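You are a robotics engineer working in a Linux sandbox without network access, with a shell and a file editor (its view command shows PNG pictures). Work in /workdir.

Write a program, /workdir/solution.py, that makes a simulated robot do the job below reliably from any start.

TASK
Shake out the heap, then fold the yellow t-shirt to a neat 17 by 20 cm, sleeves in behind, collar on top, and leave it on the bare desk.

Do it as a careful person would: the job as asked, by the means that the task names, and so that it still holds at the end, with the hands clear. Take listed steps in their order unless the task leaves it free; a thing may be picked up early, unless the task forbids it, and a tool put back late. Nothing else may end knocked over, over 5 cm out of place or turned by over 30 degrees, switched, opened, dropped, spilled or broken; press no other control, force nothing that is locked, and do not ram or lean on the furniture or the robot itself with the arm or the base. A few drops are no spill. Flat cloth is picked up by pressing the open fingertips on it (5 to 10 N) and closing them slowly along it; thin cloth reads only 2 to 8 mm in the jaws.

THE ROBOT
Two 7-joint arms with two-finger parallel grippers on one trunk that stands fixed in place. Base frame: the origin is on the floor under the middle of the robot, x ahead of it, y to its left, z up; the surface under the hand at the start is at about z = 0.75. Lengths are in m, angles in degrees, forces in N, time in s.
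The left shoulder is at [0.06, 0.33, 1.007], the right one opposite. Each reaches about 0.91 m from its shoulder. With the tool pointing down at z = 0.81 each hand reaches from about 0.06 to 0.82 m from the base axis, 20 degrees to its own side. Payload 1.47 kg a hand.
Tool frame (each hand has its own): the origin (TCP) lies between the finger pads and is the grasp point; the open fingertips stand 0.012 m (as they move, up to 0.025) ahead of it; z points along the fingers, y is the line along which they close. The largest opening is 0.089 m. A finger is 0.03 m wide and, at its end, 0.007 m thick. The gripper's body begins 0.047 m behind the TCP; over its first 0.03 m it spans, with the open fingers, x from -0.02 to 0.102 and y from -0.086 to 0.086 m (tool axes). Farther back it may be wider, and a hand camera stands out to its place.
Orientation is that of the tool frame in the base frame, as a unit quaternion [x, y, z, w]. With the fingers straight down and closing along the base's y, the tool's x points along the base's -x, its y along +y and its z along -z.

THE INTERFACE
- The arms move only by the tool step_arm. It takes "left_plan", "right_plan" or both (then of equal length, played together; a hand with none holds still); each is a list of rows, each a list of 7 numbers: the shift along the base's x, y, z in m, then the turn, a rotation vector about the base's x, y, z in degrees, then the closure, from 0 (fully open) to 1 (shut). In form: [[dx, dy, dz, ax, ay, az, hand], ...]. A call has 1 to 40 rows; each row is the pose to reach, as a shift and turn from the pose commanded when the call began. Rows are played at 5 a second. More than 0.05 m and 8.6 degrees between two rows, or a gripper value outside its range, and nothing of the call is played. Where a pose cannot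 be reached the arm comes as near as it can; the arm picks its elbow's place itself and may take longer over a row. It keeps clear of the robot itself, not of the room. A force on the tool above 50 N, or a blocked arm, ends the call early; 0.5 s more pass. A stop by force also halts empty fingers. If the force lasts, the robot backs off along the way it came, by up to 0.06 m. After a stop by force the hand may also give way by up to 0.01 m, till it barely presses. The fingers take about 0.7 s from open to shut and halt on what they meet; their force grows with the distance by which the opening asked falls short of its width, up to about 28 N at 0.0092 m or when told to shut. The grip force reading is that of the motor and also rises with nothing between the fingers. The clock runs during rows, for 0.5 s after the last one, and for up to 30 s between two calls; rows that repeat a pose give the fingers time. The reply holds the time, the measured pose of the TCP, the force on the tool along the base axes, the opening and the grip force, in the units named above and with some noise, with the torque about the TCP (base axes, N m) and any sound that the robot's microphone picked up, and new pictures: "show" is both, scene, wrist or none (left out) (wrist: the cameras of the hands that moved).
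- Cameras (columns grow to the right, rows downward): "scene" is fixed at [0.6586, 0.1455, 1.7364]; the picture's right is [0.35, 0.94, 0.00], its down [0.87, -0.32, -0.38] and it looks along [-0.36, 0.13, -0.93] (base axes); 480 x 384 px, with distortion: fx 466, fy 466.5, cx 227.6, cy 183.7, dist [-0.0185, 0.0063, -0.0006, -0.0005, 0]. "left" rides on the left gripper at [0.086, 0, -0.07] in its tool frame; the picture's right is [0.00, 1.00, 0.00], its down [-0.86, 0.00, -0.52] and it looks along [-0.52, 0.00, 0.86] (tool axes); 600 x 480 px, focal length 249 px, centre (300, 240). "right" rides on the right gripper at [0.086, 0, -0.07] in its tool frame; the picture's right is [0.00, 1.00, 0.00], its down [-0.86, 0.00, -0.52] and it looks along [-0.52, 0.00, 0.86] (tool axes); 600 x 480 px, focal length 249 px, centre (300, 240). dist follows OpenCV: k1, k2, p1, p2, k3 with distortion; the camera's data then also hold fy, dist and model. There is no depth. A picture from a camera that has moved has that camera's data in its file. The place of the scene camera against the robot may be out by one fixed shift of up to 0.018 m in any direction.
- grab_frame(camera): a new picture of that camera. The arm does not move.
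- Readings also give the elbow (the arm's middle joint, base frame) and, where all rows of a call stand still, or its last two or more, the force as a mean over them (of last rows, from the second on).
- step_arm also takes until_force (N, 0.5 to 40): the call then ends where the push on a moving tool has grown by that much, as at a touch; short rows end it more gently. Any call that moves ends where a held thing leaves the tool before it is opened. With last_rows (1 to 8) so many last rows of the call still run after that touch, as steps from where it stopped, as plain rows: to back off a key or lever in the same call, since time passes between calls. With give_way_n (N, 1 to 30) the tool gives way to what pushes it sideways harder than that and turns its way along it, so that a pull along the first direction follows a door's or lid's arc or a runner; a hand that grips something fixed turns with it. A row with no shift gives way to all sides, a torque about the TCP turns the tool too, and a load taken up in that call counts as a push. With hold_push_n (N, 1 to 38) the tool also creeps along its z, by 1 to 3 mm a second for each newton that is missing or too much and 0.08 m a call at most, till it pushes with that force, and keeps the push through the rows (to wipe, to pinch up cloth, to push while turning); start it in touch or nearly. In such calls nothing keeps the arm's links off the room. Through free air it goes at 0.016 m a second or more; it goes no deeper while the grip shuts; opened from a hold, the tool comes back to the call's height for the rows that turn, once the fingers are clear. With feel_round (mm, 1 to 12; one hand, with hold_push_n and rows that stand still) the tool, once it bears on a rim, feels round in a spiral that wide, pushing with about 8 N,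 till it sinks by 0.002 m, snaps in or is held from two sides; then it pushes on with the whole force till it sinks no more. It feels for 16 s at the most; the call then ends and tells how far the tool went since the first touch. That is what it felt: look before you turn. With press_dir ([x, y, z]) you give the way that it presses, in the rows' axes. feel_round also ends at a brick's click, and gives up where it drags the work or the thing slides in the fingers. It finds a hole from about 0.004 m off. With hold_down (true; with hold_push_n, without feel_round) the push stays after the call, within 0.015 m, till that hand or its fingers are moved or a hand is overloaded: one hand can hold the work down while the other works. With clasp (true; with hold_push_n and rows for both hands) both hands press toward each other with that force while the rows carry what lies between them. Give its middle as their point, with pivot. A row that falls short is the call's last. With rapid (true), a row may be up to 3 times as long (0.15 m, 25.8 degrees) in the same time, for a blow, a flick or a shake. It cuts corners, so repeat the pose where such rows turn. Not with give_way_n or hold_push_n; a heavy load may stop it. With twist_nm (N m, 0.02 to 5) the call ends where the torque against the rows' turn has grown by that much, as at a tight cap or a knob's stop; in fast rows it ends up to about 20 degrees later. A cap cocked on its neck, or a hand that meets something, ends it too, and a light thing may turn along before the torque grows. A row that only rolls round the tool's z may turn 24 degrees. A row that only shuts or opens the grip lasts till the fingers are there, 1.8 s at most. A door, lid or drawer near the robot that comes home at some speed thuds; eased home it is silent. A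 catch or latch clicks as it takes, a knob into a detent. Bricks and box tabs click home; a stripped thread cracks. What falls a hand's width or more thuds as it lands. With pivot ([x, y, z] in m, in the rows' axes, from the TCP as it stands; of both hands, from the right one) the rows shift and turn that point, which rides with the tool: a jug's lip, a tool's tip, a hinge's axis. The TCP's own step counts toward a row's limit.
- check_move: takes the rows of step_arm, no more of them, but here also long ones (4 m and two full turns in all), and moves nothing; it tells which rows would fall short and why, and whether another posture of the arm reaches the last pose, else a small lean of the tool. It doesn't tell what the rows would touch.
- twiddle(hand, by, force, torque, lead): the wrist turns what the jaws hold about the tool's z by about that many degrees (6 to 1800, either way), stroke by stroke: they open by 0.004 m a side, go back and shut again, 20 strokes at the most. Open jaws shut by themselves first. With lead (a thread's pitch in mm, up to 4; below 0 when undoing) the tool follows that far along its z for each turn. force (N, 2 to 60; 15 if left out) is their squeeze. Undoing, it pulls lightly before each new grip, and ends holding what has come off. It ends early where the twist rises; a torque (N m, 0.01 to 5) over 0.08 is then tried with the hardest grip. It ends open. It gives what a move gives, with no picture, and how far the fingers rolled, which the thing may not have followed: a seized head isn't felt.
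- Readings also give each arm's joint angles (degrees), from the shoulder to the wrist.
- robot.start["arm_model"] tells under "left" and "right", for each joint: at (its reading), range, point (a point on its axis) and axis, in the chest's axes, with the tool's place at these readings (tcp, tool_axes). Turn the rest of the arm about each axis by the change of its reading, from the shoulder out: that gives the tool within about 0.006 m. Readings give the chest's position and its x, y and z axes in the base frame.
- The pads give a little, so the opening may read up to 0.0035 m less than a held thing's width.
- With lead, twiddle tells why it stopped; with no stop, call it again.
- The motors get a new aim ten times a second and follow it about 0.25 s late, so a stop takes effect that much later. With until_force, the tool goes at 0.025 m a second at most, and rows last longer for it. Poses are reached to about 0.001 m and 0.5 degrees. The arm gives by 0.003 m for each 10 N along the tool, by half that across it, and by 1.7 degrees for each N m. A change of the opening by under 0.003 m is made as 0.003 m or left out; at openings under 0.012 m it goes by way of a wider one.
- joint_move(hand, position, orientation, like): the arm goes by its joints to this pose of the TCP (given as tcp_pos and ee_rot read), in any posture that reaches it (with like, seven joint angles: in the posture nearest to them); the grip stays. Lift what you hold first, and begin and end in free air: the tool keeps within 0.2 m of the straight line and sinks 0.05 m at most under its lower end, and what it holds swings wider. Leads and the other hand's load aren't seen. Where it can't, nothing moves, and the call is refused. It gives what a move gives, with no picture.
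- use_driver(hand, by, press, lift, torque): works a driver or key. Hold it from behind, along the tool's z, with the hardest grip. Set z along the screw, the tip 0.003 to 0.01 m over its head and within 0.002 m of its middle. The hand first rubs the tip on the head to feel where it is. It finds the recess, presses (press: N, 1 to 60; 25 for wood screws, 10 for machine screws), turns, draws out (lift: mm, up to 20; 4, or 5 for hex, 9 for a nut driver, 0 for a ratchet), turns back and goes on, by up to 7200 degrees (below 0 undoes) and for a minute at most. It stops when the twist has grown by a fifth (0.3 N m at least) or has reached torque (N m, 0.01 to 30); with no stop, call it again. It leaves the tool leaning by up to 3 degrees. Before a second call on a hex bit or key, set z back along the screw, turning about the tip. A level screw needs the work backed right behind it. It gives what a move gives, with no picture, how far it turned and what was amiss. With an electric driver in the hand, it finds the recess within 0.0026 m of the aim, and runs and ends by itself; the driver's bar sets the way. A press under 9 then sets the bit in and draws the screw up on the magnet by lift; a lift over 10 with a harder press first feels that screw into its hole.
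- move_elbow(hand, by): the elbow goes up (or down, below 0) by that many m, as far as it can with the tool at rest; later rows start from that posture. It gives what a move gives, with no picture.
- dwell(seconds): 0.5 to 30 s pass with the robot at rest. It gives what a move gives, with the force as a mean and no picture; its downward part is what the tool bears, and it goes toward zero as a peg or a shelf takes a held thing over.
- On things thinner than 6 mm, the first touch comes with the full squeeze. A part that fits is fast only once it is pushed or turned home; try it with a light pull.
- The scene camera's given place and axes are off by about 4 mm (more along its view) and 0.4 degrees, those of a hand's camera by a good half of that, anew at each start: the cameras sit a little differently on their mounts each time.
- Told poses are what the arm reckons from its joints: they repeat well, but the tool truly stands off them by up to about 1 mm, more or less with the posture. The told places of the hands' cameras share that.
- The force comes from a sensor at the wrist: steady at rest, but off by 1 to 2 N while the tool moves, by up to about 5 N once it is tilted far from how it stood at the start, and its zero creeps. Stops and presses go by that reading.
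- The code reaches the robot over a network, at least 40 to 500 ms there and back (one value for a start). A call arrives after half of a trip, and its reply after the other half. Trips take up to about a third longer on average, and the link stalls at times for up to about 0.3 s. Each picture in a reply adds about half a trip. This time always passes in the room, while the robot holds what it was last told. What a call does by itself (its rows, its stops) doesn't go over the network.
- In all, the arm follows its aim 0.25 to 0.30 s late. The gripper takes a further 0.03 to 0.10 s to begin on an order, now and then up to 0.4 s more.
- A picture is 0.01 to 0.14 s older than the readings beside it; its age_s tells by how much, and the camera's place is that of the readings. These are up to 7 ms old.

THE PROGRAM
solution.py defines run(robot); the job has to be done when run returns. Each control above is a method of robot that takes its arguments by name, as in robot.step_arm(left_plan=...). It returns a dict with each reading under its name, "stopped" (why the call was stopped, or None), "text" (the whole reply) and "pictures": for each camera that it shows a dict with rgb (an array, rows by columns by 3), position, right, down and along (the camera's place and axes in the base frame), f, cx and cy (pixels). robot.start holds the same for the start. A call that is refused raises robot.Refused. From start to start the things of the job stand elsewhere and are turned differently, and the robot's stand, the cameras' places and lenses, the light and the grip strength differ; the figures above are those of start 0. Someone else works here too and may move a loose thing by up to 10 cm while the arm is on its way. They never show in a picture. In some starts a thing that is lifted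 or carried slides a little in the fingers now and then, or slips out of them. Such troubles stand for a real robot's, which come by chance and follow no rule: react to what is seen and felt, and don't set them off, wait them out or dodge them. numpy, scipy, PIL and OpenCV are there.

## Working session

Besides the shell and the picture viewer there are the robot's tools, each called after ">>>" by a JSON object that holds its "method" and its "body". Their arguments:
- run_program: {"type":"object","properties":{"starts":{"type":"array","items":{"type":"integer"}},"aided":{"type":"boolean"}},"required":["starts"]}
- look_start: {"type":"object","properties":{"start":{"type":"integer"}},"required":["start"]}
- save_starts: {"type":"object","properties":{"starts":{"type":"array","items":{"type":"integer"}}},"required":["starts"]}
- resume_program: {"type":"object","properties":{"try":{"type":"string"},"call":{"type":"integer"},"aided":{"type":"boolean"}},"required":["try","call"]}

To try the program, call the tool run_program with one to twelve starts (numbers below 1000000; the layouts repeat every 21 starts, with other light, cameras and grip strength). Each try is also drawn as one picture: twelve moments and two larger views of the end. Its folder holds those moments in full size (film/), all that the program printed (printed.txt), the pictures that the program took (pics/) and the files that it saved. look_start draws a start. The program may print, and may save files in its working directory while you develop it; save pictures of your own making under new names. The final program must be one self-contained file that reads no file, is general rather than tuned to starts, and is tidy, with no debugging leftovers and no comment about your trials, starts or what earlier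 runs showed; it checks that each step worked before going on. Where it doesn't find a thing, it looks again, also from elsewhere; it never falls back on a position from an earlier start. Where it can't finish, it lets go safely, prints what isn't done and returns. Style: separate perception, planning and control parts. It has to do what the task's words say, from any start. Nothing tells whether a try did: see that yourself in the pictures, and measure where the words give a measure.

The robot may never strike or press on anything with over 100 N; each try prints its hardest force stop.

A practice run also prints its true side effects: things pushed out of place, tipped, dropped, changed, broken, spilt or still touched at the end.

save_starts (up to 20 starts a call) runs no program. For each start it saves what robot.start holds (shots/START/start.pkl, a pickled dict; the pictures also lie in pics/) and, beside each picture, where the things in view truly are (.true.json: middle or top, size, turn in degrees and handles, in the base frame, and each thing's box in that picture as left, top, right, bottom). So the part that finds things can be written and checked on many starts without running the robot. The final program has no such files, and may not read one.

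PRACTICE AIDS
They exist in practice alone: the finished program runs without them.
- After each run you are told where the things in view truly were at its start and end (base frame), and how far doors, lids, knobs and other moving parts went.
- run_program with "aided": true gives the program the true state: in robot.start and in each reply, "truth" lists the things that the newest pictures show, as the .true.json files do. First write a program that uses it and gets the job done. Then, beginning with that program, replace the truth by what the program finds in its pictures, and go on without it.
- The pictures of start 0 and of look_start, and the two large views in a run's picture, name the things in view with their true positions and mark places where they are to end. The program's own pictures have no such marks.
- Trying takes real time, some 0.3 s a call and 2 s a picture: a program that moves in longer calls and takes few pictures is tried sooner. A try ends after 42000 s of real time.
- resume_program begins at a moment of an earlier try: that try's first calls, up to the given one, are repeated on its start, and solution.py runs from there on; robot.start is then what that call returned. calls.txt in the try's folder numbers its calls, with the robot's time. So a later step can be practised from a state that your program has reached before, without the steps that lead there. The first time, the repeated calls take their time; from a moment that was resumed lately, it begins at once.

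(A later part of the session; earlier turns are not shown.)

View /workdir/dev/m1.png

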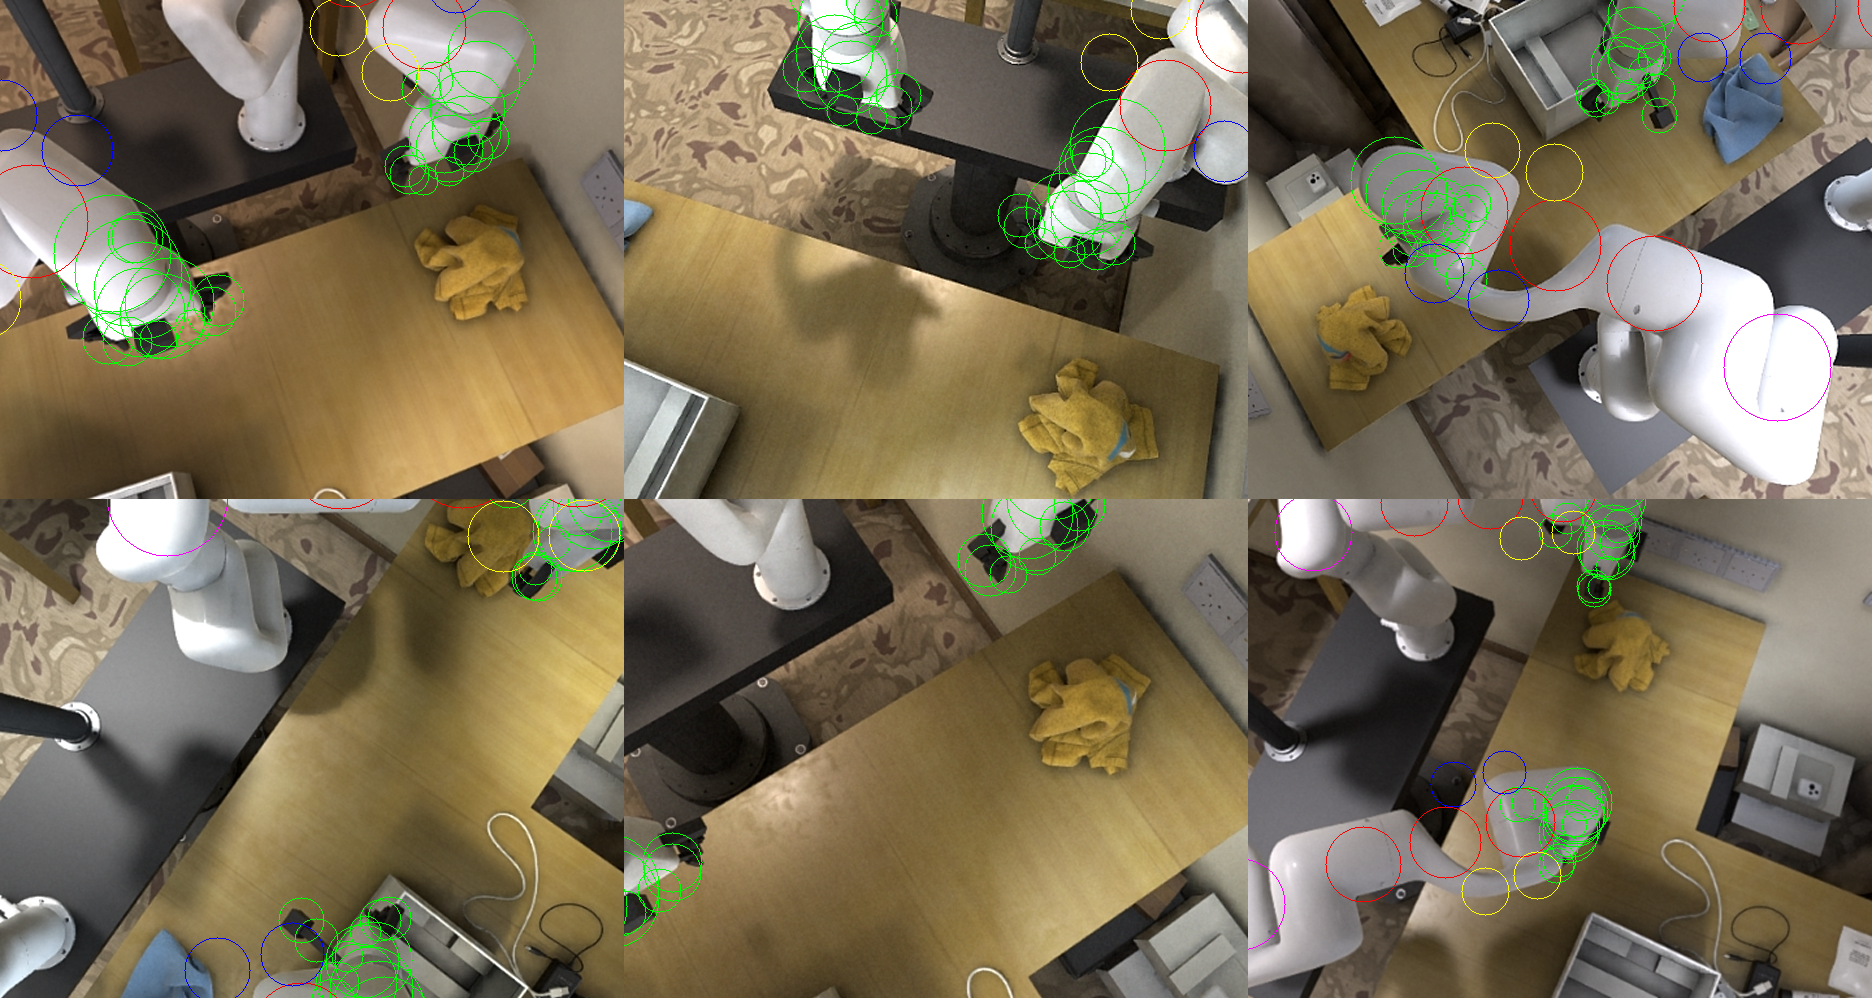

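```bash
cd /workdir; wc -l src/*.py; cat src/a_head.py; cat src/b_see.py
```

```text
   46 src/a_head.py
  265 src/b_fit.py
  213 src/b_see.py
  351 src/c_plan.py
  129 src/d_ctl.py
  417 src/e_job.py
 1421 total
"""Shake out a heaped t-shirt and fold it on the desk, sleeves behind, collar on top."""
import contextlib
from collections import namedtuple

import cv2
import numpy as np
from scipy import ndimage, optimize
from scipy.spatial.transform import Rotation

HANDS = ('left', 'right')
SIDE = {'left': 1, 'right': -1}
DESK_Z = 0.75
UP = np.array([0.0, 0.0, 1.0])


class Setback(Exception):
    """A step did not work; the job goes on from a new look at the desk."""


class Lost(Exception):
    """Something that the job needs is nowhere to be seen."""


def unit(v):
    v = np.asarray(v, float)
    return v / (np.linalg.norm(v) + 1e-12)


def heading(v):
    return float(np.degrees(np.arctan2(v[1], v[0])))


def direction(degrees):
    return np.array([np.cos(np.radians(degrees)), np.sin(np.radians(degrees))])


def left_of(v):
    return np.array([-v[1], v[0]])


def above(xy, height):
    return np.array([xy[0], xy[1], DESK_Z + height])


def other(hand):
    return 'right' if hand == 'left' else 'left'


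# ---------------------------------------------------------------- perception

CELL = 0.002                    # the top view's grid: rows run along x, columns along y
GRID_CORNER = np.array([0.1, -0.6])
GRID_SHAPE = (500, 850)
GRID = GRID_CORNER + CELL * np.moveaxis(np.indices(GRID_SHAPE), 0, -1)
OWN_GRIPPER = np.array([(0, 330), (110, 330), (165, 262), (215, 262), (215, 395), (385, 395), (385, 262),
                        (435, 262), (490, 330), (600, 330), (600, 480), (0, 480)])


def to_cell(xy):
    return (np.asarray(xy)[..., :2] - GRID_CORNER) / CELL


def to_desk(cell):
    return np.asarray(cell) * CELL + GRID_CORNER


def disc(radius):
    size = 2 * int(round(radius / CELL)) + 1
    return cv2.getStructuringElement(cv2.MORPH_ELLIPSE, (size, size))


def morph(mask, operation, radius):
    return cv2.morphologyEx(mask.astype(np.uint8), operation, disc(radius)) > 0


def largest(mask):
    labels, count = ndimage.label(mask)
    return labels == 1 + np.argmax(np.bincount(labels.ravel())[1:]) if count else mask


def local_mean(values, where, radius, default):
    def blur(image):
        small = cv2.resize(image.astype(np.float32), None, fx=0.2, fy=0.2, interpolation=cv2.INTER_AREA)
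        return cv2.resize(cv2.GaussianBlur(small, (0, 0), 0.2 * radius / CELL), GRID_SHAPE[::-1])
    return (blur(values * where) + 0.01 * default) / (blur(where) + 0.01)


class DistanceField:
    """Signed distance to the edge of a mask, below zero inside it."""

    def __init__(self, mask, corner):
        self.corner = np.asarray(corner)
        outside, inside = ndimage.distance_transform_edt(~mask), ndimage.distance_transform_edt(mask)
        self.field = CELL * np.where(mask, 0.5 - inside, outside - 0.5)

    @classmethod
    def of_polygon(cls, polygon, margin=0.4):
        corner = polygon.min(0) - margin
        mask = np.zeros(((polygon.max(0) + margin - corner) / CELL).astype(int), np.uint8)
        cv2.fillPoly(mask, [np.round((polygon - corner)[:, ::-1] / CELL).astype(np.int32)], 1)
        return cls(mask > 0, corner)

    def __call__(self, points, order=1):
        cells = np.moveaxis((np.atleast_2d(points)[..., :2] - self.corner) / CELL, -1, 0)
        return ndimage.map_coordinates(self.field, cells, order=order, mode='nearest')


def pixel_of(picture, points):
    rays = points - picture['position']
    depth = np.maximum(rays @ picture['along'], 1e-3)
    return (picture['cx'] + picture['f'] * (rays @ picture['right']) / depth,
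            picture['cy'] + picture['f'] * (rays @ picture['down']) / depth)


class TopView:
    """A hand camera's picture laid onto the plane of the desk, as colour ratios that shade barely changes."""

    def __init__(self, picture, height=0.003):
        points = np.dstack([GRID, np.full(GRID_SHAPE, DESK_Z + height)])
        columns, rows = (c.astype(np.float32) for c in pixel_of(picture, points))
        clear = np.ones(picture['rgb'].shape[:2], np.uint8)
        cv2.fillPoly(clear, [OWN_GRIPPER], 0)
        self.seen = morph(cv2.remap(clear, columns, rows, cv2.INTER_NEAREST), cv2.MORPH_ERODE, 0.006)
        self.rgb = cv2.remap(np.ascontiguousarray(picture['rgb']), columns, rows, cv2.INTER_LINEAR)
        red, green, blue = np.log(cv2.GaussianBlur(self.rgb.astype(np.float32), (0, 0), 1.0) + 3).transpose(2, 0, 1)
        self.yellow = (red + green) / 2 - blue
        self.redness = red - green
        self.light = green
        self.camera = np.array(picture['position'])


class Cloth:
    """The shirt's outline and print in one top view."""

    def __init__(self, view, mask, printed):
        self.view, self.mask = view, mask
        self.area = mask.sum() * CELL ** 2
        self.points = to_desk(np.argwhere(mask))
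        self.centre = self.points.mean(0)
        self.yellow = np.median(view.yellow[mask])
        self.print_points = to_desk(np.argwhere(printed))
        self.print_area = printed.sum() * CELL ** 2
        contour = max(cv2.findContours(mask.astype(np.uint8), cv2.RETR_EXTERNAL, cv2.CHAIN_APPROX_NONE)[0], key=len)
        self.outline = to_desk(contour[:, 0, ::-1])
        self.field = DistanceField(mask, GRID_CORNER)
        steepness = ndimage.maximum_filter(ndimage.gaussian_gradient_magnitude(view.yellow, 1.0), 3)
        self.whole = bool(view.seen[self.field.field < 0.004].all())
        self.sharpness = float(np.median(steepness[contour[:, 0, 1], contour[:, 0, 0]]))

    def just_inside(self, xy, depth=0.018):
        """The place nearest to xy that lies so deep inside the outline."""
        ring = self.points[np.argsort(np.abs(self.field(self.points) + depth))[:len(self.outline) * 2]]
        return ring[np.argmin(np.linalg.norm(ring - xy, axis=1))]


def find_cloth(view, region=None, yellowest=np.inf):
    """The shirt is the large patch that is a good deal yellower than the wood round it."""
    region = view.seen if region is None else view.seen & region
    if not region.any():
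        return None
    region = region & (view.light > np.percentile(view.light[region], 75) - 1.4)
    yellow = np.where(region, np.minimum(view.yellow, yellowest), -1).astype(np.float32)
    solid = cv2.erode(cv2.GaussianBlur(yellow, (0, 0), 1.5), disc(0.012))
    peak = np.sort(solid, axis=None)[-int(0.0015 / CELL ** 2)]
    core = largest(morph(yellow > peak - 0.12, cv2.MORPH_OPEN, 0.004))
    if not core.any():
        return None
    level = np.median(yellow[core])
    distance = ndimage.distance_transform_edt(~core) * CELL
    around = yellow[region & (distance > 0.02) & (distance < 0.15) & (yellow < level - 0.15)]
    if around.size < 500:
        return None
    wood = np.percentile(around, 75)
    if level - wood < 0.2:
        return None
    threshold = wood + 0.5 * (level - wood)
    for _ in range(4):
        plain = morph(yellow > threshold, cv2.MORPH_OPEN, 0.004)
        labels, _ = ndimage.label(morph(plain, cv2.MORPH_DILATE, 0.004))
        plain &= labels == np.bincount(labels[core]).argmax()
        if not plain.any():
            return None
        bare = region & (yellow < threshold) & ~ndimage.binary_fill_holes(morph(plain, cv2.MORPH_DILATE, 0.006))
        local_wood = local_mean(np.maximum(yellow, wood - 0.15), bare, 0.025, wood)
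        threshold = local_wood + max(0.13, 0.42 * np.median((yellow - local_wood)[plain]))
    redness = np.median(view.redness[plain])
    coloured = (view.yellow < wood - 0.3) | (view.redness > redness + 0.25)
    hull = ndimage.binary_fill_holes(morph(plain, cv2.MORPH_CLOSE, 0.02))
    inked = coloured & hull & ~plain
    mask = ndimage.binary_fill_holes(morph(plain | (morph(inked, cv2.MORPH_DILATE, 0.006) & hull),
                                           cv2.MORPH_CLOSE, 0.003))
    printed = mask & ((view.redness < redness - 0.3) | (view.redness > redness + 0.25))
    cloth = Cloth(view, largest(mask), morph(printed, cv2.MORPH_OPEN, 0.002))
    return cloth if 0.006 < cloth.area < 0.16 and cloth.sharpness > 0.04 else None


def first_edge(views, cloth, axis, sign, band):
    """Goes from the shirt along x (axis 0) or y (axis 1) to the first straight edge that runs through a band."""
    low, high = np.clip(np.round((np.array(band) - GRID_CORNER[1 - axis]) / CELL).astype(int), 0, None)
    strength = np.zeros(GRID_SHAPE[axis])
    hidden = np.moveaxis(morph(cloth.mask, cv2.MORPH_DILATE, 0.03), axis, 0)[:, low:high]
    for view in views:
        seen = np.moveaxis(morph(view.seen, cv2.MORPH_ERODE, 0.008), axis, 0)[:, low:high] & ~hidden
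        change = sum(weight * np.abs(ndimage.gaussian_filter(channel, 1.5, order=(1 - axis, axis)))
                     for weight, channel in ((1, view.yellow), (1, view.redness), (0.5, view.light)))
        change = np.moveaxis(change, axis, 0)[:, low:high]
        rows = np.flatnonzero(seen.sum(1) * CELL > 0.08)
        median = np.ma.median(np.ma.array(change[rows], mask=~seen[rows]), axis=1)
        strength[rows] = np.maximum(strength[rows], median)
    ahead = np.arange(int(to_cell(cloth.centre)[axis]), GRID_SHAPE[axis] if sign > 0 else -1, sign)
    strong = np.flatnonzero(strength[ahead] > 0.045)
    if not strong.size:
        return None
    near = ahead[strong[0]:strong[0] + 6]
    return float(GRID_CORNER[axis] + CELL * near[np.argmax(strength[near])])


class Desk:
    """The desk's edges and the wall at its end, with the distances to what stands on it and to what lies on it."""

    def __init__(self, views, cloth, near, far, left):
        self.near, self.far, self.left = near, far, left
        x, y = np.moveaxis(GRID, -1, 0)
        strip = (x > near + 0.004) & (x < far - 0.004)
        self.surround = (x > near - 0.07) & (x < far + 0.02) & (y < left)
        bare, thin = np.zeros(GRID_SHAPE, bool), np.zeros(GRID_SHAPE, bool)
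        for view in views:
            top = strip & (y < left - 0.004) & view.seen
            wood = top & (view.yellow > np.percentile(view.yellow[top], 60) - 0.12)
            even = top & (ndimage.gaussian_gradient_magnitude(view.yellow, 2) < 0.014)
            labels, count = ndimage.label(morph(even, cv2.MORPH_OPEN, 0.006))
            share = ndimage.mean(wood, labels, np.arange(count + 1))
            bare |= wood | ((share > 0.3)[labels] & (labels > 0))
            pale = cv2.morphologyEx(view.yellow, cv2.MORPH_BLACKHAT, disc(0.008)) > 0.15
            thin |= pale & morph(top, cv2.MORPH_ERODE, 0.008)
        tall = morph(strip & ~bare, cv2.MORPH_OPEN, 0.03)
        tall |= tall[int(to_cell((far - 0.03, 0))[0])] & (x >= far - 0.03)
        labels, _ = ndimage.label(thin & ~morph(cloth.mask, cv2.MORPH_DILATE, 0.05), np.ones((3, 3)))
        thin = (np.bincount(labels.ravel()) > 80)[labels] & (labels > 0)
        self.clearance = DistanceField(tall | (y > left), GRID_CORNER)
        self.bareness = DistanceField(tall | thin | (y > left), GRID_CORNER)

    def inset(self, xy):
        """How far places lie inside the near and the far edge."""
        x = np.asarray(xy)[..., 0]
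        return np.minimum(x - self.near, self.far - x)

    def room_round(self, outline):
        """How much bare desk there is at least round an outline."""
        return min(self.inset(outline).min(), self.bareness(outline).min())


def find_edges(views, cloth):
    """The desk's near, far and left edge round the shirt; None for one that is not in view."""
    x, y = cloth.centre
    near = first_edge(views, cloth, 0, -1, (y - 0.3, y + 0.1))
    far = first_edge(views, cloth, 0, 1, (y - 0.2, y + 0.1))
    left = first_edge(views, cloth, 1, 1, (near or x - 0.1, far or x + 0.25))
    return near, far, left
```

```bash
cd /workdir; cat src/c_plan.py
```

```text
# ---------------------------------------------------------------- planning

FINGER = 0.024          # fingertips ahead of the TCP while the jaws are half shut
SHOULDER = {hand: np.array([0.06, 0.33 * SIDE[hand], 1.007]) for hand in HANDS}
UPPER_ARM, FOREARM, WRIST_OFFSET, TOOL_LENGTH = 0.298, 0.351, 0.076, 0.247
SHOULDER_LAG = np.radians(25)   # how far the upper arm may point beside the hand
HAND_HULL = np.array([(x, y, z) for xs, half, z in (((-0.015, 0.015), 0.03, FINGER), ((-0.02, 0.102), 0.086, -0.047),
                                                    ((-0.05, 0.05), 0.05, -0.14), ((-0.06, 0.06), 0.06, -0.25))
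                      for x in xs for y in (-half, 0, half)])
CAMERA = np.array([0.086, 0, -0.07])
ANY_TILT = (-25, 85)
NEAREST = 0.2           # the fingertips stay this far ahead of the robot's middle
THINGS_HEIGHT = 0.18    # what stands on the desk is taken to be this tall

SLEEVE_HOLD = np.array([0.29, 0.17])
HEM_HOLD = np.array([0.012, 0.125])
SIDE_HINGE = 0.088      # from the shirt's middle line to its side folds
FOLD_SUM = 0.343        # a hold's distance from the hem before the last fold plus that after it
HOOK = 0.016            # cloth that a pinch takes up
COLLAR_OPENING = 0.038
COLLAR_TILTS = {'left': (-20, -20), 'right': (20, 85)}    # keep two hands apart that both face left


class Pose(namedtuple('Pose', 'tip yaw tilt roll', defaults=[0.0])):
    """Fingertip place; the hand's camera faces yaw, its fingers lean that way by tilt and to the left by roll."""

    @property
    def rotation(self):
        return Rotation.from_euler('xyz', [180 + self.roll, -self.tilt, self.yaw], degrees=True)

    @property
    def tcp(self):
        return self.tip - self.rotation.apply([0, 0, FINGER])

    @property
    def height(self):
        return self.tip[2] - DESK_Z

    def shifted(self, by):
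        return self._replace(tip=self.tip + by)

    def toward(self, goal, share):
        return Pose(*(a + (b - a) * share for a, b in zip(self, goal)))


def outward(hand, tip):
    return heading(tip[:2] - SHOULDER[hand][:2])


class Reach:
    """Chooses poses that leave an arm neither stretched nor cramped, with its elbow clear of the wall."""

    def __init__(self, wall):
        self.wall = wall

    def ease(self, hand, tip, yaw, tilts):
        """How far the arm is from the nearest of these limits, for each of several tilts."""
        lean = np.radians(np.atleast_1d(tilts))[:, None]
        fingers = np.sin(lean) * np.r_[direction(yaw), 0] - np.cos(lean) * UP
        wrist = tip - (FINGER + TOOL_LENGTH) * fingers - SHOULDER[hand]
        aside = wrist - (wrist * fingers).sum(1, keepdims=True) * fingers
        wrist -= WRIST_OFFSET * aside / np.maximum(np.linalg.norm(aside, axis=1, keepdims=True), WRIST_OFFSET)
        length, level = np.linalg.norm(wrist, axis=1), np.hypot(wrist[:, 0], wrist[:, 1]) + 1e-6
        bend = np.arccos(np.clip((UPPER_ARM ** 2 + length ** 2 - FOREARM ** 2) / (2 * UPPER_ARM * length), -1, 1))
        ahead = UPPER_ARM * np.cos(np.arctan2(wrist[:, 2], level) + bend)
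        elbow = SHOULDER[hand][1] + ahead * np.sin(np.arctan2(wrist[:, 1], wrist[:, 0]) - SHOULDER_LAG * (ahead < 0))
        return np.min([UPPER_ARM + FOREARM - length, length - 0.175, level - 0.1, self.wall - 0.1 - elbow], axis=0)

    def pose(self, hand, tip, yaw=None, tilt=0, limits=ANY_TILT):
        """The pose at a fingertip place whose lean is nearest to tilt."""
        yaw = outward(hand, tip) if yaw is None else yaw
        tilts = np.arange(limits[0], min(limits[1], 50 + 150 * max(0, tip[2] - DESK_Z)) + 1, 2.5)
        strain = np.maximum(0, 0.035 - self.ease(hand, tip, yaw, tilts))
        return Pose(np.asarray(tip, float), yaw, tilts[np.argmin(strain + 2e-4 * np.abs(tilts - tilt))])

    def toward(self, hand, tip, yaw=None, tilt=0, spare=0.03):
        """The pose at a fingertip place in free air, or as near to it as the arm comes with so much to spare."""
        for _ in range(30):
            pose = self.pose(hand, tip, yaw, tilt)
            if self.ease(hand, tip, pose.yaw, pose.tilt)[0] > spare or np.linalg.norm(tip - SHOULDER[hand]) < 0.65:
                break
            tip = tip - 0.01 * np.r_[direction(outward(hand, tip)), 0]
        return pose

    def look(self, hand, xy, height):
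        """Aims the hand's camera at a place, with the fingers outside the picture of it."""
        yaw, choices = 0 if hand == 'left' else outward(hand, xy), []
        for rank, tilt in enumerate((20, 10, 30, 0, 40, -10)):
            ahead, _, up = Pose(np.zeros(3), 0, tilt).rotation.apply(CAMERA - (0, 0, FINGER))
            x, y = xy + ((height + up) * np.tan(np.radians(13 - tilt)) - ahead) * direction(yaw)
            tip = above((x, min(y, self.wall - 0.16)), height)
            choices.append((min(self.ease(hand, tip, yaw, tilt)[0], 0.035), -rank, Pose(tip, yaw, tilt)))
        return max(choices)[2]

    def both(self, tips):
        """Poses for two hands side by side, turned so little toward each other that their cameras stay apart."""
        yaws = {hand: outward(hand, tip) for hand, tip in tips.items()}
        room = 30 + 500 * max(0, np.linalg.norm(tips['left'] - tips['right']) - 0.22)
        excess = max(0, yaws['right'] - yaws['left'] - room)
        spare = {hand: np.clip(0.86 - np.linalg.norm((tip - SHOULDER[hand])[:2]), 0.01, 0.3) ** 2
                 for hand, tip in tips.items()}
        return {hand: self.pose(hand, tip, yaws[hand] + SIDE[hand] * excess * spare[hand] / sum(spare.values()))
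                for hand, tip in tips.items()}

    def pair(self, lie, along, height, span):
        """Both hands on a line across a lie whose collar is toward the robot."""
        return self.both({hand: above(lie.spread((along, -SIDE[hand] * span / 2)), height) for hand in HANDS})


def on_corner(pose):
    """Moves a leaning pose so that the lower corner of the fingers is what comes down on its place."""
    lean, half_width = np.radians(pose.tilt), 0.013 * np.clip(pose.tilt / 15, -1, 1)
    return pose.shifted(np.r_[half_width * np.cos(lean) * direction(pose.yaw), half_width * np.sin(lean)])


def arc(start, end, landing):
    """Fingertip places that turn an edge of the cloth over, keeping it just short of taut."""
    length = np.linalg.norm(end - start[:2])
    return [above(start[:2] + (end - start[:2]) * (1 - np.cos(np.pi * s)) / 2,
                  (start[2] - DESK_Z) * (1 - s) + landing * s + 0.45 * length * np.sin(np.pi * s))
            for s in np.linspace(0, 1, 9)[1:]]


def jutting_corners(cloth):
    """Pinch places just inside the corners that jut out of the cloth, with the share of cloth round each."""
    kernel = disc(0.045).astype(np.float32)
    share = cv2.filter2D(cloth.mask.astype(np.float32), -1, kernel / kernel.sum())
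    shares = share[tuple(np.round(to_cell(cloth.outline)).astype(int).T)]
    corners = []
    for i in np.argsort(shares):
        if all(np.linalg.norm(cloth.outline[i] - tip) > 0.05 for tip, _ in corners) and len(corners) < 8:
            corners.append((cloth.outline[i], shares[i]))
    return [(inside_of(cloth, tip), share) for tip, share in corners]


def inside_of(cloth, tip, depth=0.02):
    near = cloth.points[np.linalg.norm(cloth.points - tip, axis=1) < 0.04]
    return tip + depth * unit(near.mean(0) - tip)


def side_for(hand, is_front_up):
    """The side of a lie that a hand has to hold if the shirt is to be laid down on its front."""
    return SIDE[hand] if is_front_up else -SIDE[hand]


def sleeve_fold(cloth, lie, side, again):
    """Where to take a sleeve and where to lay it, as (along, outward); None if it has stayed folded in."""
    along, across = outermost(cloth, lie, side, (0.235, 0.26))
    if again and across < SIDE_HINGE + 0.026:
        return None
    return (along, across - 0.008), (along + 0.02, 2 * SIDE_HINGE + HOOK - across)


def hem_fold(cloth, lie, side, again):
    """The same for a lower side; its corner, which the sleeve has drawn up, is laid back on the hem."""
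    drawn_up, jut = hem_corner(cloth, lie, side)
    if again and jut < SIDE_HINGE + 0.028:
        along, across = outermost(cloth, lie, side, (0.02, 0.12))
        return ((along, across - 0.008), (along, 2 * SIDE_HINGE - across)) if across > SIDE_HINGE + 0.012 else None
    along, across = outermost(cloth, lie, side, max(0.05, drawn_up + 0.025) + np.array([0, 0.01]))
    return (along, across - 0.008), (along - max(0, drawn_up - 0.005), 2 * SIDE_HINGE + HOOK - HEM)


class Planner(Reach):
    """Places and tracks for each step that suit the arms and keep clear of what is on the desk."""

    def __init__(self, desk):
        super().__init__(desk.left)
        self.desk = desk
        self.lanes = np.arange(desk.left - 0.8, desk.left - 0.25, 0.02)
        self.trail_middle = {hand: self._trail_middle(hand) for hand in HANDS}
        self.sheet_end = self._sheet_end()
        self.spot = self._spot()
        self.sleeves_end = self._sleeves_end()

    def margin(self, *waypoints):
        """The least that the hands have to spare in reach and in room; below zero the poses will not do."""
        least = np.inf
        for hand, pose in (item for waypoint in waypoints for item in waypoint.items()):
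            hull = pose.tip + pose.rotation.apply(HAND_HULL - (0, 0, FINGER))
            room = np.where(hull[:, 2] < DESK_Z + THINGS_HEIGHT, self.desk.clearance(hull), self.wall - hull[:, 1])
            wrist = pose.tcp - pose.rotation.apply([0, 0, TOOL_LENGTH])
            forearm = wrist + np.outer([0, 0.06, 0.12], unit(SHOULDER[hand] - wrist))
            gap = np.hypot(np.maximum(0, self.desk.clearance(forearm)),
                           np.maximum(0, forearm[:, 2] - DESK_Z - THINGS_HEIGHT))
            room = min(room.min() - 0.02, gap.min() - 0.085, pose.tip[0] - NEAREST)
            least = min(least, self.ease(hand, pose.tip, pose.yaw, pose.tilt)[0] - 0.02, room, 3 * room)
        return least

    def _worth(self, waypoints, cloth):
        return min(self.margin(*waypoints), self.desk.clearance(np.array(cloth)).min() - 0.02)

    def _middle_best(self, choices, worth):
        """Of the choices that are about as good as the best, the middle one."""
        values = np.array([min(worth(choice), 0.015) for choice in choices])
        good = np.flatnonzero(values > values.max() - 0.002)
        return choices[good[len(good) // 2]]

    def park(self, hand):
        y = min(0.6, self.wall - 0.19) if hand == 'left' else -0.36
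        return Pose(np.array([0.35, y, DESK_Z + 0.33]), 0, 10)

    def touching(self, hand, xy, yaw=None, limits=ANY_TILT):
        return {hand: on_corner(self.pose(hand, above(xy, 0.002), yaw, 0, limits))}

    def touching_both(self, places):
        poses = self.both({hand: above(xy, 0.002) for hand, xy in places.items()})
        return {hand: on_corner(pose) for hand, pose in poses.items()}

    def first_hold(self, choices, tried):
        """The best of (hand, place, cost) for picking the shirt up by one corner."""
        def cost(choice):
            hand, xy, own_cost = choice
            return (own_cost + 15 * max(0, 0.01 - self.margin(self.touching(hand, xy)))
                    + 0.5 * np.linalg.norm(xy - self.sheet_end.spread((0, 0))) + 0.8 * xy[0]
                    + 15 * max(0, 0.012 - self.desk.inset(xy)) + 0.05 * (hand == 'right')
                    + 15 * max(0, 0.22 - np.linalg.norm(xy - self.park(other(hand)).tip[:2]))
                    + 0.2 * sum(np.linalg.norm(xy - place) < 0.03 for place in tried))
        return min(choices, key=cost)[:2]

    def trail(self, hand, middle=None):
        """Lowers the hanging shirt along the desk, its free end toward the other hand."""
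        middle = self.trail_middle[hand] if middle is None else middle
        return [{hand: self.toward(hand, above(middle + (0, SIDE[hand] * aside), height))}
                for aside, height in ((-0.17, 0.50), (-0.13, 0.42), (0.17, 0.12), (0.25, 0.06))]

    def _trail_middle(self, hand):
        def worth(middle):
            free_end = [self.touching(other(hand), middle + (ahead, -0.13 * SIDE[hand])) for ahead in (-0.06, 0.06)]
            return self._worth(self.trail(hand, middle) + free_end,
                               [middle + (ahead, aside) for ahead in (-0.09, 0.09) for aside in (-0.22, 0, 0.22)])
        return self._middle_best([np.array([self.desk.near + 0.16, y]) for y in self.lanes], worth)

    def laying(self, end, length, span):
        """Lays a hanging sheet down while both hands come toward the robot, to the hem line of the lie end."""
        return [self.pair(end, -back, height, span) for back, height in
                ((length + 0.03, length + 0.04), (length - 0.02, length - 0.05), (0.06, 0.04), (0, 0.012))]

    def _sheet_end(self):
        def worth(end):
            far_sleeve = [self.touching(hand, end.spread((-0.21, -0.08 * SIDE[hand]))) for hand in HANDS]
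            return self._worth(self.laying(end, 0.26, 0.44) + far_sleeve,
                               [end.spread((-back, side * aside)) for side in (-1, 1)
                                for back, aside in ((0.1, 0.2), (0.24, 0.13))])
        return self._middle_best([Lie.with_hem_at((self.desk.near + 0.065, y), 180) for y in self.lanes], worth)

    def _sleeves_end(self):
        def worth(end):
            hems = [self.touching_both({hand: end.spread((-back, -SIDE[hand] * HEM_HOLD[1])) for hand in HANDS})
                    for back in (0.23, 0.27)]
            spare = self._worth(self.laying(end, SLEEVE_HOLD[0], 2 * SLEEVE_HOLD[1]) + hems,
                                [end.spread((-0.28, side * HEM)) for side in (-1, 1)])
            return (min(spare, 0.015) - 0.05 * abs(self.spot.own(end.middle)[1])
                    + 0.1 * self.desk.inset(end.spread((0, 0))))
        return max((Lie.with_hem_at((self.desk.near + inset, y), 180)
                    for y in self.lanes if abs(y - self.spot.middle[1]) < 0.09 for inset in (0.05, 0.08)), key=worth)

    def hem_holds(self, hem):
        return self.touching_both({hand: hem.spread(HEM_HOLD * (1, -SIDE[hand])) for hand in HANDS})

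    def suits(self, lie):
        """Whether an open shirt lies near enough to its spot to be folded there."""
        return np.linalg.norm(lie.middle - self.spot.middle) < 0.075 and lie.along @ self.spot.along > 0.97

    def by_hem(self, lie, stations):
        return [self.pair(lie, along, height, 2 * HEM_HOLD[1] + 0.005) for along, height in stations]

    def drawing_out(self, spot):
        """Lays the shirt down by its hem while both hands go away from the robot."""
        return self.by_hem(spot, ((0.192, 0.19), (0.072, 0.05), (HEM_HOLD[0], 0.012)))

    def tipping(self, hem, length):
        """Lifts the hem past the upright, so that a flap of the collar falls open; gives that and the lie to follow."""
        crease = min(length, 0.27)
        aside = np.clip(hem.own(self.spot.spread((crease, 0)))[1], -0.08, 0.08)
        draw = max(0, NEAREST + 0.025 - hem.spread((crease + 0.09, 0))[0])
        lane = Lie.with_hem_at(hem.spread((-draw, aside)), heading(hem.along))
        stations = [(0.03 - crease, 0.07), (-0.14, 0.21), (0, 0.26)] + 3 * [(0.09, 0.235)] + [(0, 0.265)]
        beyond = min(draw, 0.03) - self.spot.own(lane.spread((0, 0)))[0]
        beyond = max(0, min(beyond, self.desk.inset(self.spot.spread((0, 0))) - 0.02, 0.055))
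        return (self.by_hem(lane, [(crease + past, height) for past, height in stations]),
                self.spot.shifted(-beyond * self.spot.along))

    def _spot(self):
        """Where the open shirt is to lie: within reach for all folds, its collar as little over the edge as can be."""
        def worth(spot):
            hem = spot.spread(np.linspace((0, -HEM), (0, HEM), 15))
            room = min(self.desk.clearance(spot.spread(OUTLINE)).min() - 0.02, self.desk.bareness(hem).min() - 0.005,
                       self.desk.inset(hem).min() - 0.035)
            if room < -0.02:
                return 5 * room
            folds = [self.side_fold(spot, side, *edge)[0] for side in (-1, 1)
                     for edge in (((0.02, 0.138), (0.02, 0.025)), ((0.25, 0.215), (0.25, -0.02)))]
            inset = spot.spread((0.37, 0))[0] - self.desk.near
            collar = [self.at_shoulders(spot, [(along + inset, -0.068), (along + inset, 0.068)])
                      for along in (0.33, 0.17)]
            spare = min(room, self.margin(self.drawing_out(spot)[-1], *collar), *folds)
            overhang = max(0, 0.005 - self.desk.inset(spot.spread(OUTLINE)).min())
            return min(spare, 0.01) + 0.05 * min(spare, 0.04) - 0.2 * overhang - 0.04 * abs(spot.along[1])

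        def spot_at(numbers):
            return Lie.with_hem_at(numbers[:2], 180 + 300 * numbers[2])
        first = max(((self.desk.near + 0.37, y, 0) for y in self.lanes), key=lambda n: worth(spot_at(n)))
        simplex = first + np.vstack([np.zeros(3), np.diag([-0.03, 0.03, -0.03])])
        return spot_at(optimize.minimize(lambda n: -worth(spot_at(n)), first, method='Nelder-Mead',
                                         options={'initial_simplex': simplex, 'maxfev': 120}).x)

    def side_fold(self, lie, side, start, end):
        """(margin, hand, yaw) for carrying an edge across the shirt, the jaws closing along the way they go."""
        places = [lie.spread(np.multiply(own, (1, side))) for own in (start, end)]
        square, choices = heading(-lie.along), []
        for hand, skew in ((hand, skew) for skew in (0, 15, 30) for hand in HANDS):
            yaw = square + np.clip(outward(hand, places[0]) - square, -skew, skew)
            choices.append((self.margin(*(self.touching(hand, xy, yaw) for xy in places)), hand, yaw))
            if choices[-1][0] > 0.012:
                break
        return max(choices)

    def carry(self, hand, tips, yaw, tilt):
        return [{hand: self.pose(hand, tip, yaw, tilt)} for tip in tips]

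    def at_shoulders(self, lie, holds, height=0.002):
        """Both hands over the narrow shirt, at holds in its own axes, their jaws closing along it."""
        return {hand: on_corner(self.pose(hand, above(xy, height), heading(-lie.across), 0, COLLAR_TILTS[hand]))
                for hand, xy in zip(HANDS, lie.spread(holds))}

    def collar_raising(self, drawn, holds):
        """Lifts the collar end till the shirt has come to the lie drawn, and stands it over the middle."""
        return [self.at_shoulders(drawn, holds - (back, 0), height)
                for back, height in ((0.06, 0.137), (holds[:, 0].mean() - 0.2, 0.145))]

    def collar_laying(self, lie, holds):
        """Rolls the collar half over low, so that the sleeves cannot swing out from under it."""
        return [self.at_shoulders(lie, holds * (-1, 1) + (FOLD_SUM + short, 0), height)
                for short, height in ((0.12, 0.085), (0.06, 0.04), (0, 0.024))]

    def drawn(self, lie, holds):
        """The lie to which the shirt has to be drawn for both hands to reach its hem."""
        def worth(draw):
            drawn = lie.shifted(draw * lie.along)
            corners = drawn.spread([(along, across) for along in (-0.025, 0.18) for across in (-0.09, 0, 0.09)])
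            spare = self.margin(self.collar_raising(drawn, holds)[0], self.collar_laying(drawn, holds + (0.05, 0))[-1])
            return min(spare, self.desk.inset(corners).min() - 0.015, self.desk.bareness(corners).min() - 0.01,
                       0.012) - 0.05 * draw
        return lie.shifted(max(np.arange(0.03, 0.225, 0.01), key=worth) * lie.along)

    def on_package(self, lie, own, turn=0):
        """The left hand on the folded shirt, its jaws across it or turned from there."""
        return self.touching('left', lie.spread(own), heading(-lie.along) + turn)['left']
```

```bash
cd /workdir; cat src/d_ctl.py
```

```text
# ---------------------------------------------------------------- control

FULL_OPENING = 0.089
OPEN, SHUT = 0.0, 1.0


def closure(opening):
    return 1 - opening / FULL_OPENING


class ArmModel:
    """Finds the joint angles that reach a pose with the elbow up and a given twist of the upper arm."""

    ELBOW_UP = np.radians([0, 0, 0, 100, 0, 80, 0])

    def __init__(self, start, hand):
        model, chest = start['arm_model'][hand], np.array(start['chest position'])
        self.at = np.radians(model['at'])
        self.limits = np.radians(model['range'])
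        self.points = np.array(model['point']) + chest
        self.axes = np.array([unit(axis) for axis in model['axis']])
        self.tcp = np.array(model['tcp']) + chest
        self.tool = Rotation.from_matrix(np.array(model['tool_axes']).T).as_matrix()

    def forward(self, angles):
        turns = Rotation.from_rotvec(self.axes * (angles - self.at)[:, None]).as_matrix()
        turn, shift, points, axes = np.eye(3), np.zeros(3), [], []
        for point, axis, step in zip(self.points, self.axes, turns):
            points.append(turn @ point + shift)
            axes.append(turn @ axis)
            shift = turn @ (point - step @ point) + shift
            turn = turn @ step
        return turn @ self.tcp + shift, turn @ self.tool, np.array(points), np.array(axes)

    def posture(self, pose, twist):
        angles, goal, goal_turn = self.ELBOW_UP.copy(), pose.tcp, pose.rotation.as_matrix()
        for _ in range(40):
            tcp, turn, points, axes = self.forward(angles)
            error = np.r_[goal - tcp, 0.3 * Rotation.from_matrix(goal_turn @ turn.T).as_rotvec()]
            jacobian = np.vstack([np.cross(axes, tcp - points).T, 0.3 * axes.T])
            inverse = jacobian.T @ np.linalg.inv(jacobian @ jacobian.T + 1e-4 * np.eye(6))
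            upright = 0.3 * (np.radians(twist) - angles[2]) * np.eye(7)[2]
            step = inverse @ error + (np.eye(7) - inverse @ jacobian) @ upright
            angles = np.clip(angles + step * min(1, 0.4 / (np.abs(step).max() + 1e-9)), *self.limits.T)
        return np.degrees(angles)


class Hands:
    """Both arms: their readings and smooth moves between poses."""

    def __init__(self, robot):
        self.robot = robot
        self.reading = robot.start
        self.troubles = (Setback, robot.Refused)
        self.models = {h: ArmModel(robot.start, h) for h in HANDS}
        self.grip = {h: SHUT if self.width(h) < 0.015 else OPEN for h in HANDS}

    def width(self, hand):
        return self.reading[hand + '_gripper_width']

    def force(self, hand):
        return np.array(self.reading[hand + '_wrist_force'])

    def pose(self, hand):
        turn = Rotation.from_quat(self.reading[hand + '_ee_rot'])
        roll, pitch, yaw = turn.as_euler('xyz', degrees=True)
        return Pose(self.reading[hand + '_tcp_pos'] + turn.apply([0, 0, FINGER]), yaw, -pitch, roll % 360 - 180)

    def holds(self, hand):
        return self.grip[hand] == SHUT and self.width(hand) > 0.0005

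    def picture(self, hand):
        return self.robot.grab_frame(camera=hand)['pictures'][hand]

    def _row(self, hand, pose, grip):
        shift = pose.tcp - self.reading[hand + '_tcp_pos']
        turn = pose.rotation * Rotation.from_quat(self.reading[hand + '_ee_rot']).inv()
        return [float(v) for v in (*shift, *turn.as_rotvec(degrees=True), grip)]

    def step(self, plans, **options):
        self.reading = self.robot.step_arm(**{h + '_plan': rows for h, rows in plans.items()}, **options)
        for hand, rows in plans.items():
            self.grip[hand] = rows[-1][6]
        return self.reading['stopped']

    def move(self, *waypoints, grip=None, stride=0.04, rapid=False, **options):
        """Goes through waypoints ({hand: Pose}); raises Setback if it is stopped or falls short."""
        here = {h: self.pose(h) for h in HANDS if any(h in w for w in waypoints)}
        grips = {h: self.grip[h] if grip is None else grip for h in here}
        turn_stride, track = (24 if rapid else 8.2), []
        for waypoint in waypoints:
            there = {**here, **waypoint}
            rows = max(max(np.linalg.norm(there[h].tcp - here[h].tcp) / stride,
                           np.abs(np.subtract(there[h][1:], here[h][1:])).sum() / turn_stride) for h in here)
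            rows = max(1, int(np.ceil(rows)))
            track += [{h: here[h].toward(there[h], i / rows) for h in here} for i in range(1, rows + 1)]
            here = there
        for first in range(0, len(track), 40):
            part = track[first:first + 40]
            stopped = self.step({h: [self._row(h, row[h], grips[h]) for row in part] for h in here},
                                rapid=rapid, **options)
            if 'until_force' in options:
                return stopped
            missed = max(np.linalg.norm(self.pose(h).tip - part[-1][h].tip) for h in here)
            if stopped or missed > 0.02:
                raise Setback(stopped or 'a pose was out of reach')
        return None

    def straighten(self, hand, pose, twist=0):
        """Takes the arm by its joints to the elbow-up posture at a pose in free air."""
        self.reading = self.robot.joint_move(
            hand=hand, position=pose.tcp.tolist(), orientation=pose.rotation.as_quat().tolist(),
            like=self.models[hand].posture(pose, twist).tolist())

    def keep_upright(self, hand):
        """Brings the elbow back up if it has drifted to one side."""
        if abs(self.reading[hand + '_joint angles'][2]) > 25:
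            with contextlib.suppress(self.robot.Refused):
                self.straighten(hand, self.pose(hand))

    def raise_straight(self, height):
        """Takes both hands straight up to a height over the desk, whichever way they are turned."""
        rise = {h: max(0.0, DESK_Z + height - self.pose(h).tip[2]) for h in HANDS}
        rows = int(np.ceil(max(rise.values()) / 0.04))
        if rows:
            self.step({h: [[0, 0, rise[h] * i / rows, 0, 0, 0, self.grip[h]] for i in range(1, rows + 1)]
                       for h in HANDS})
```

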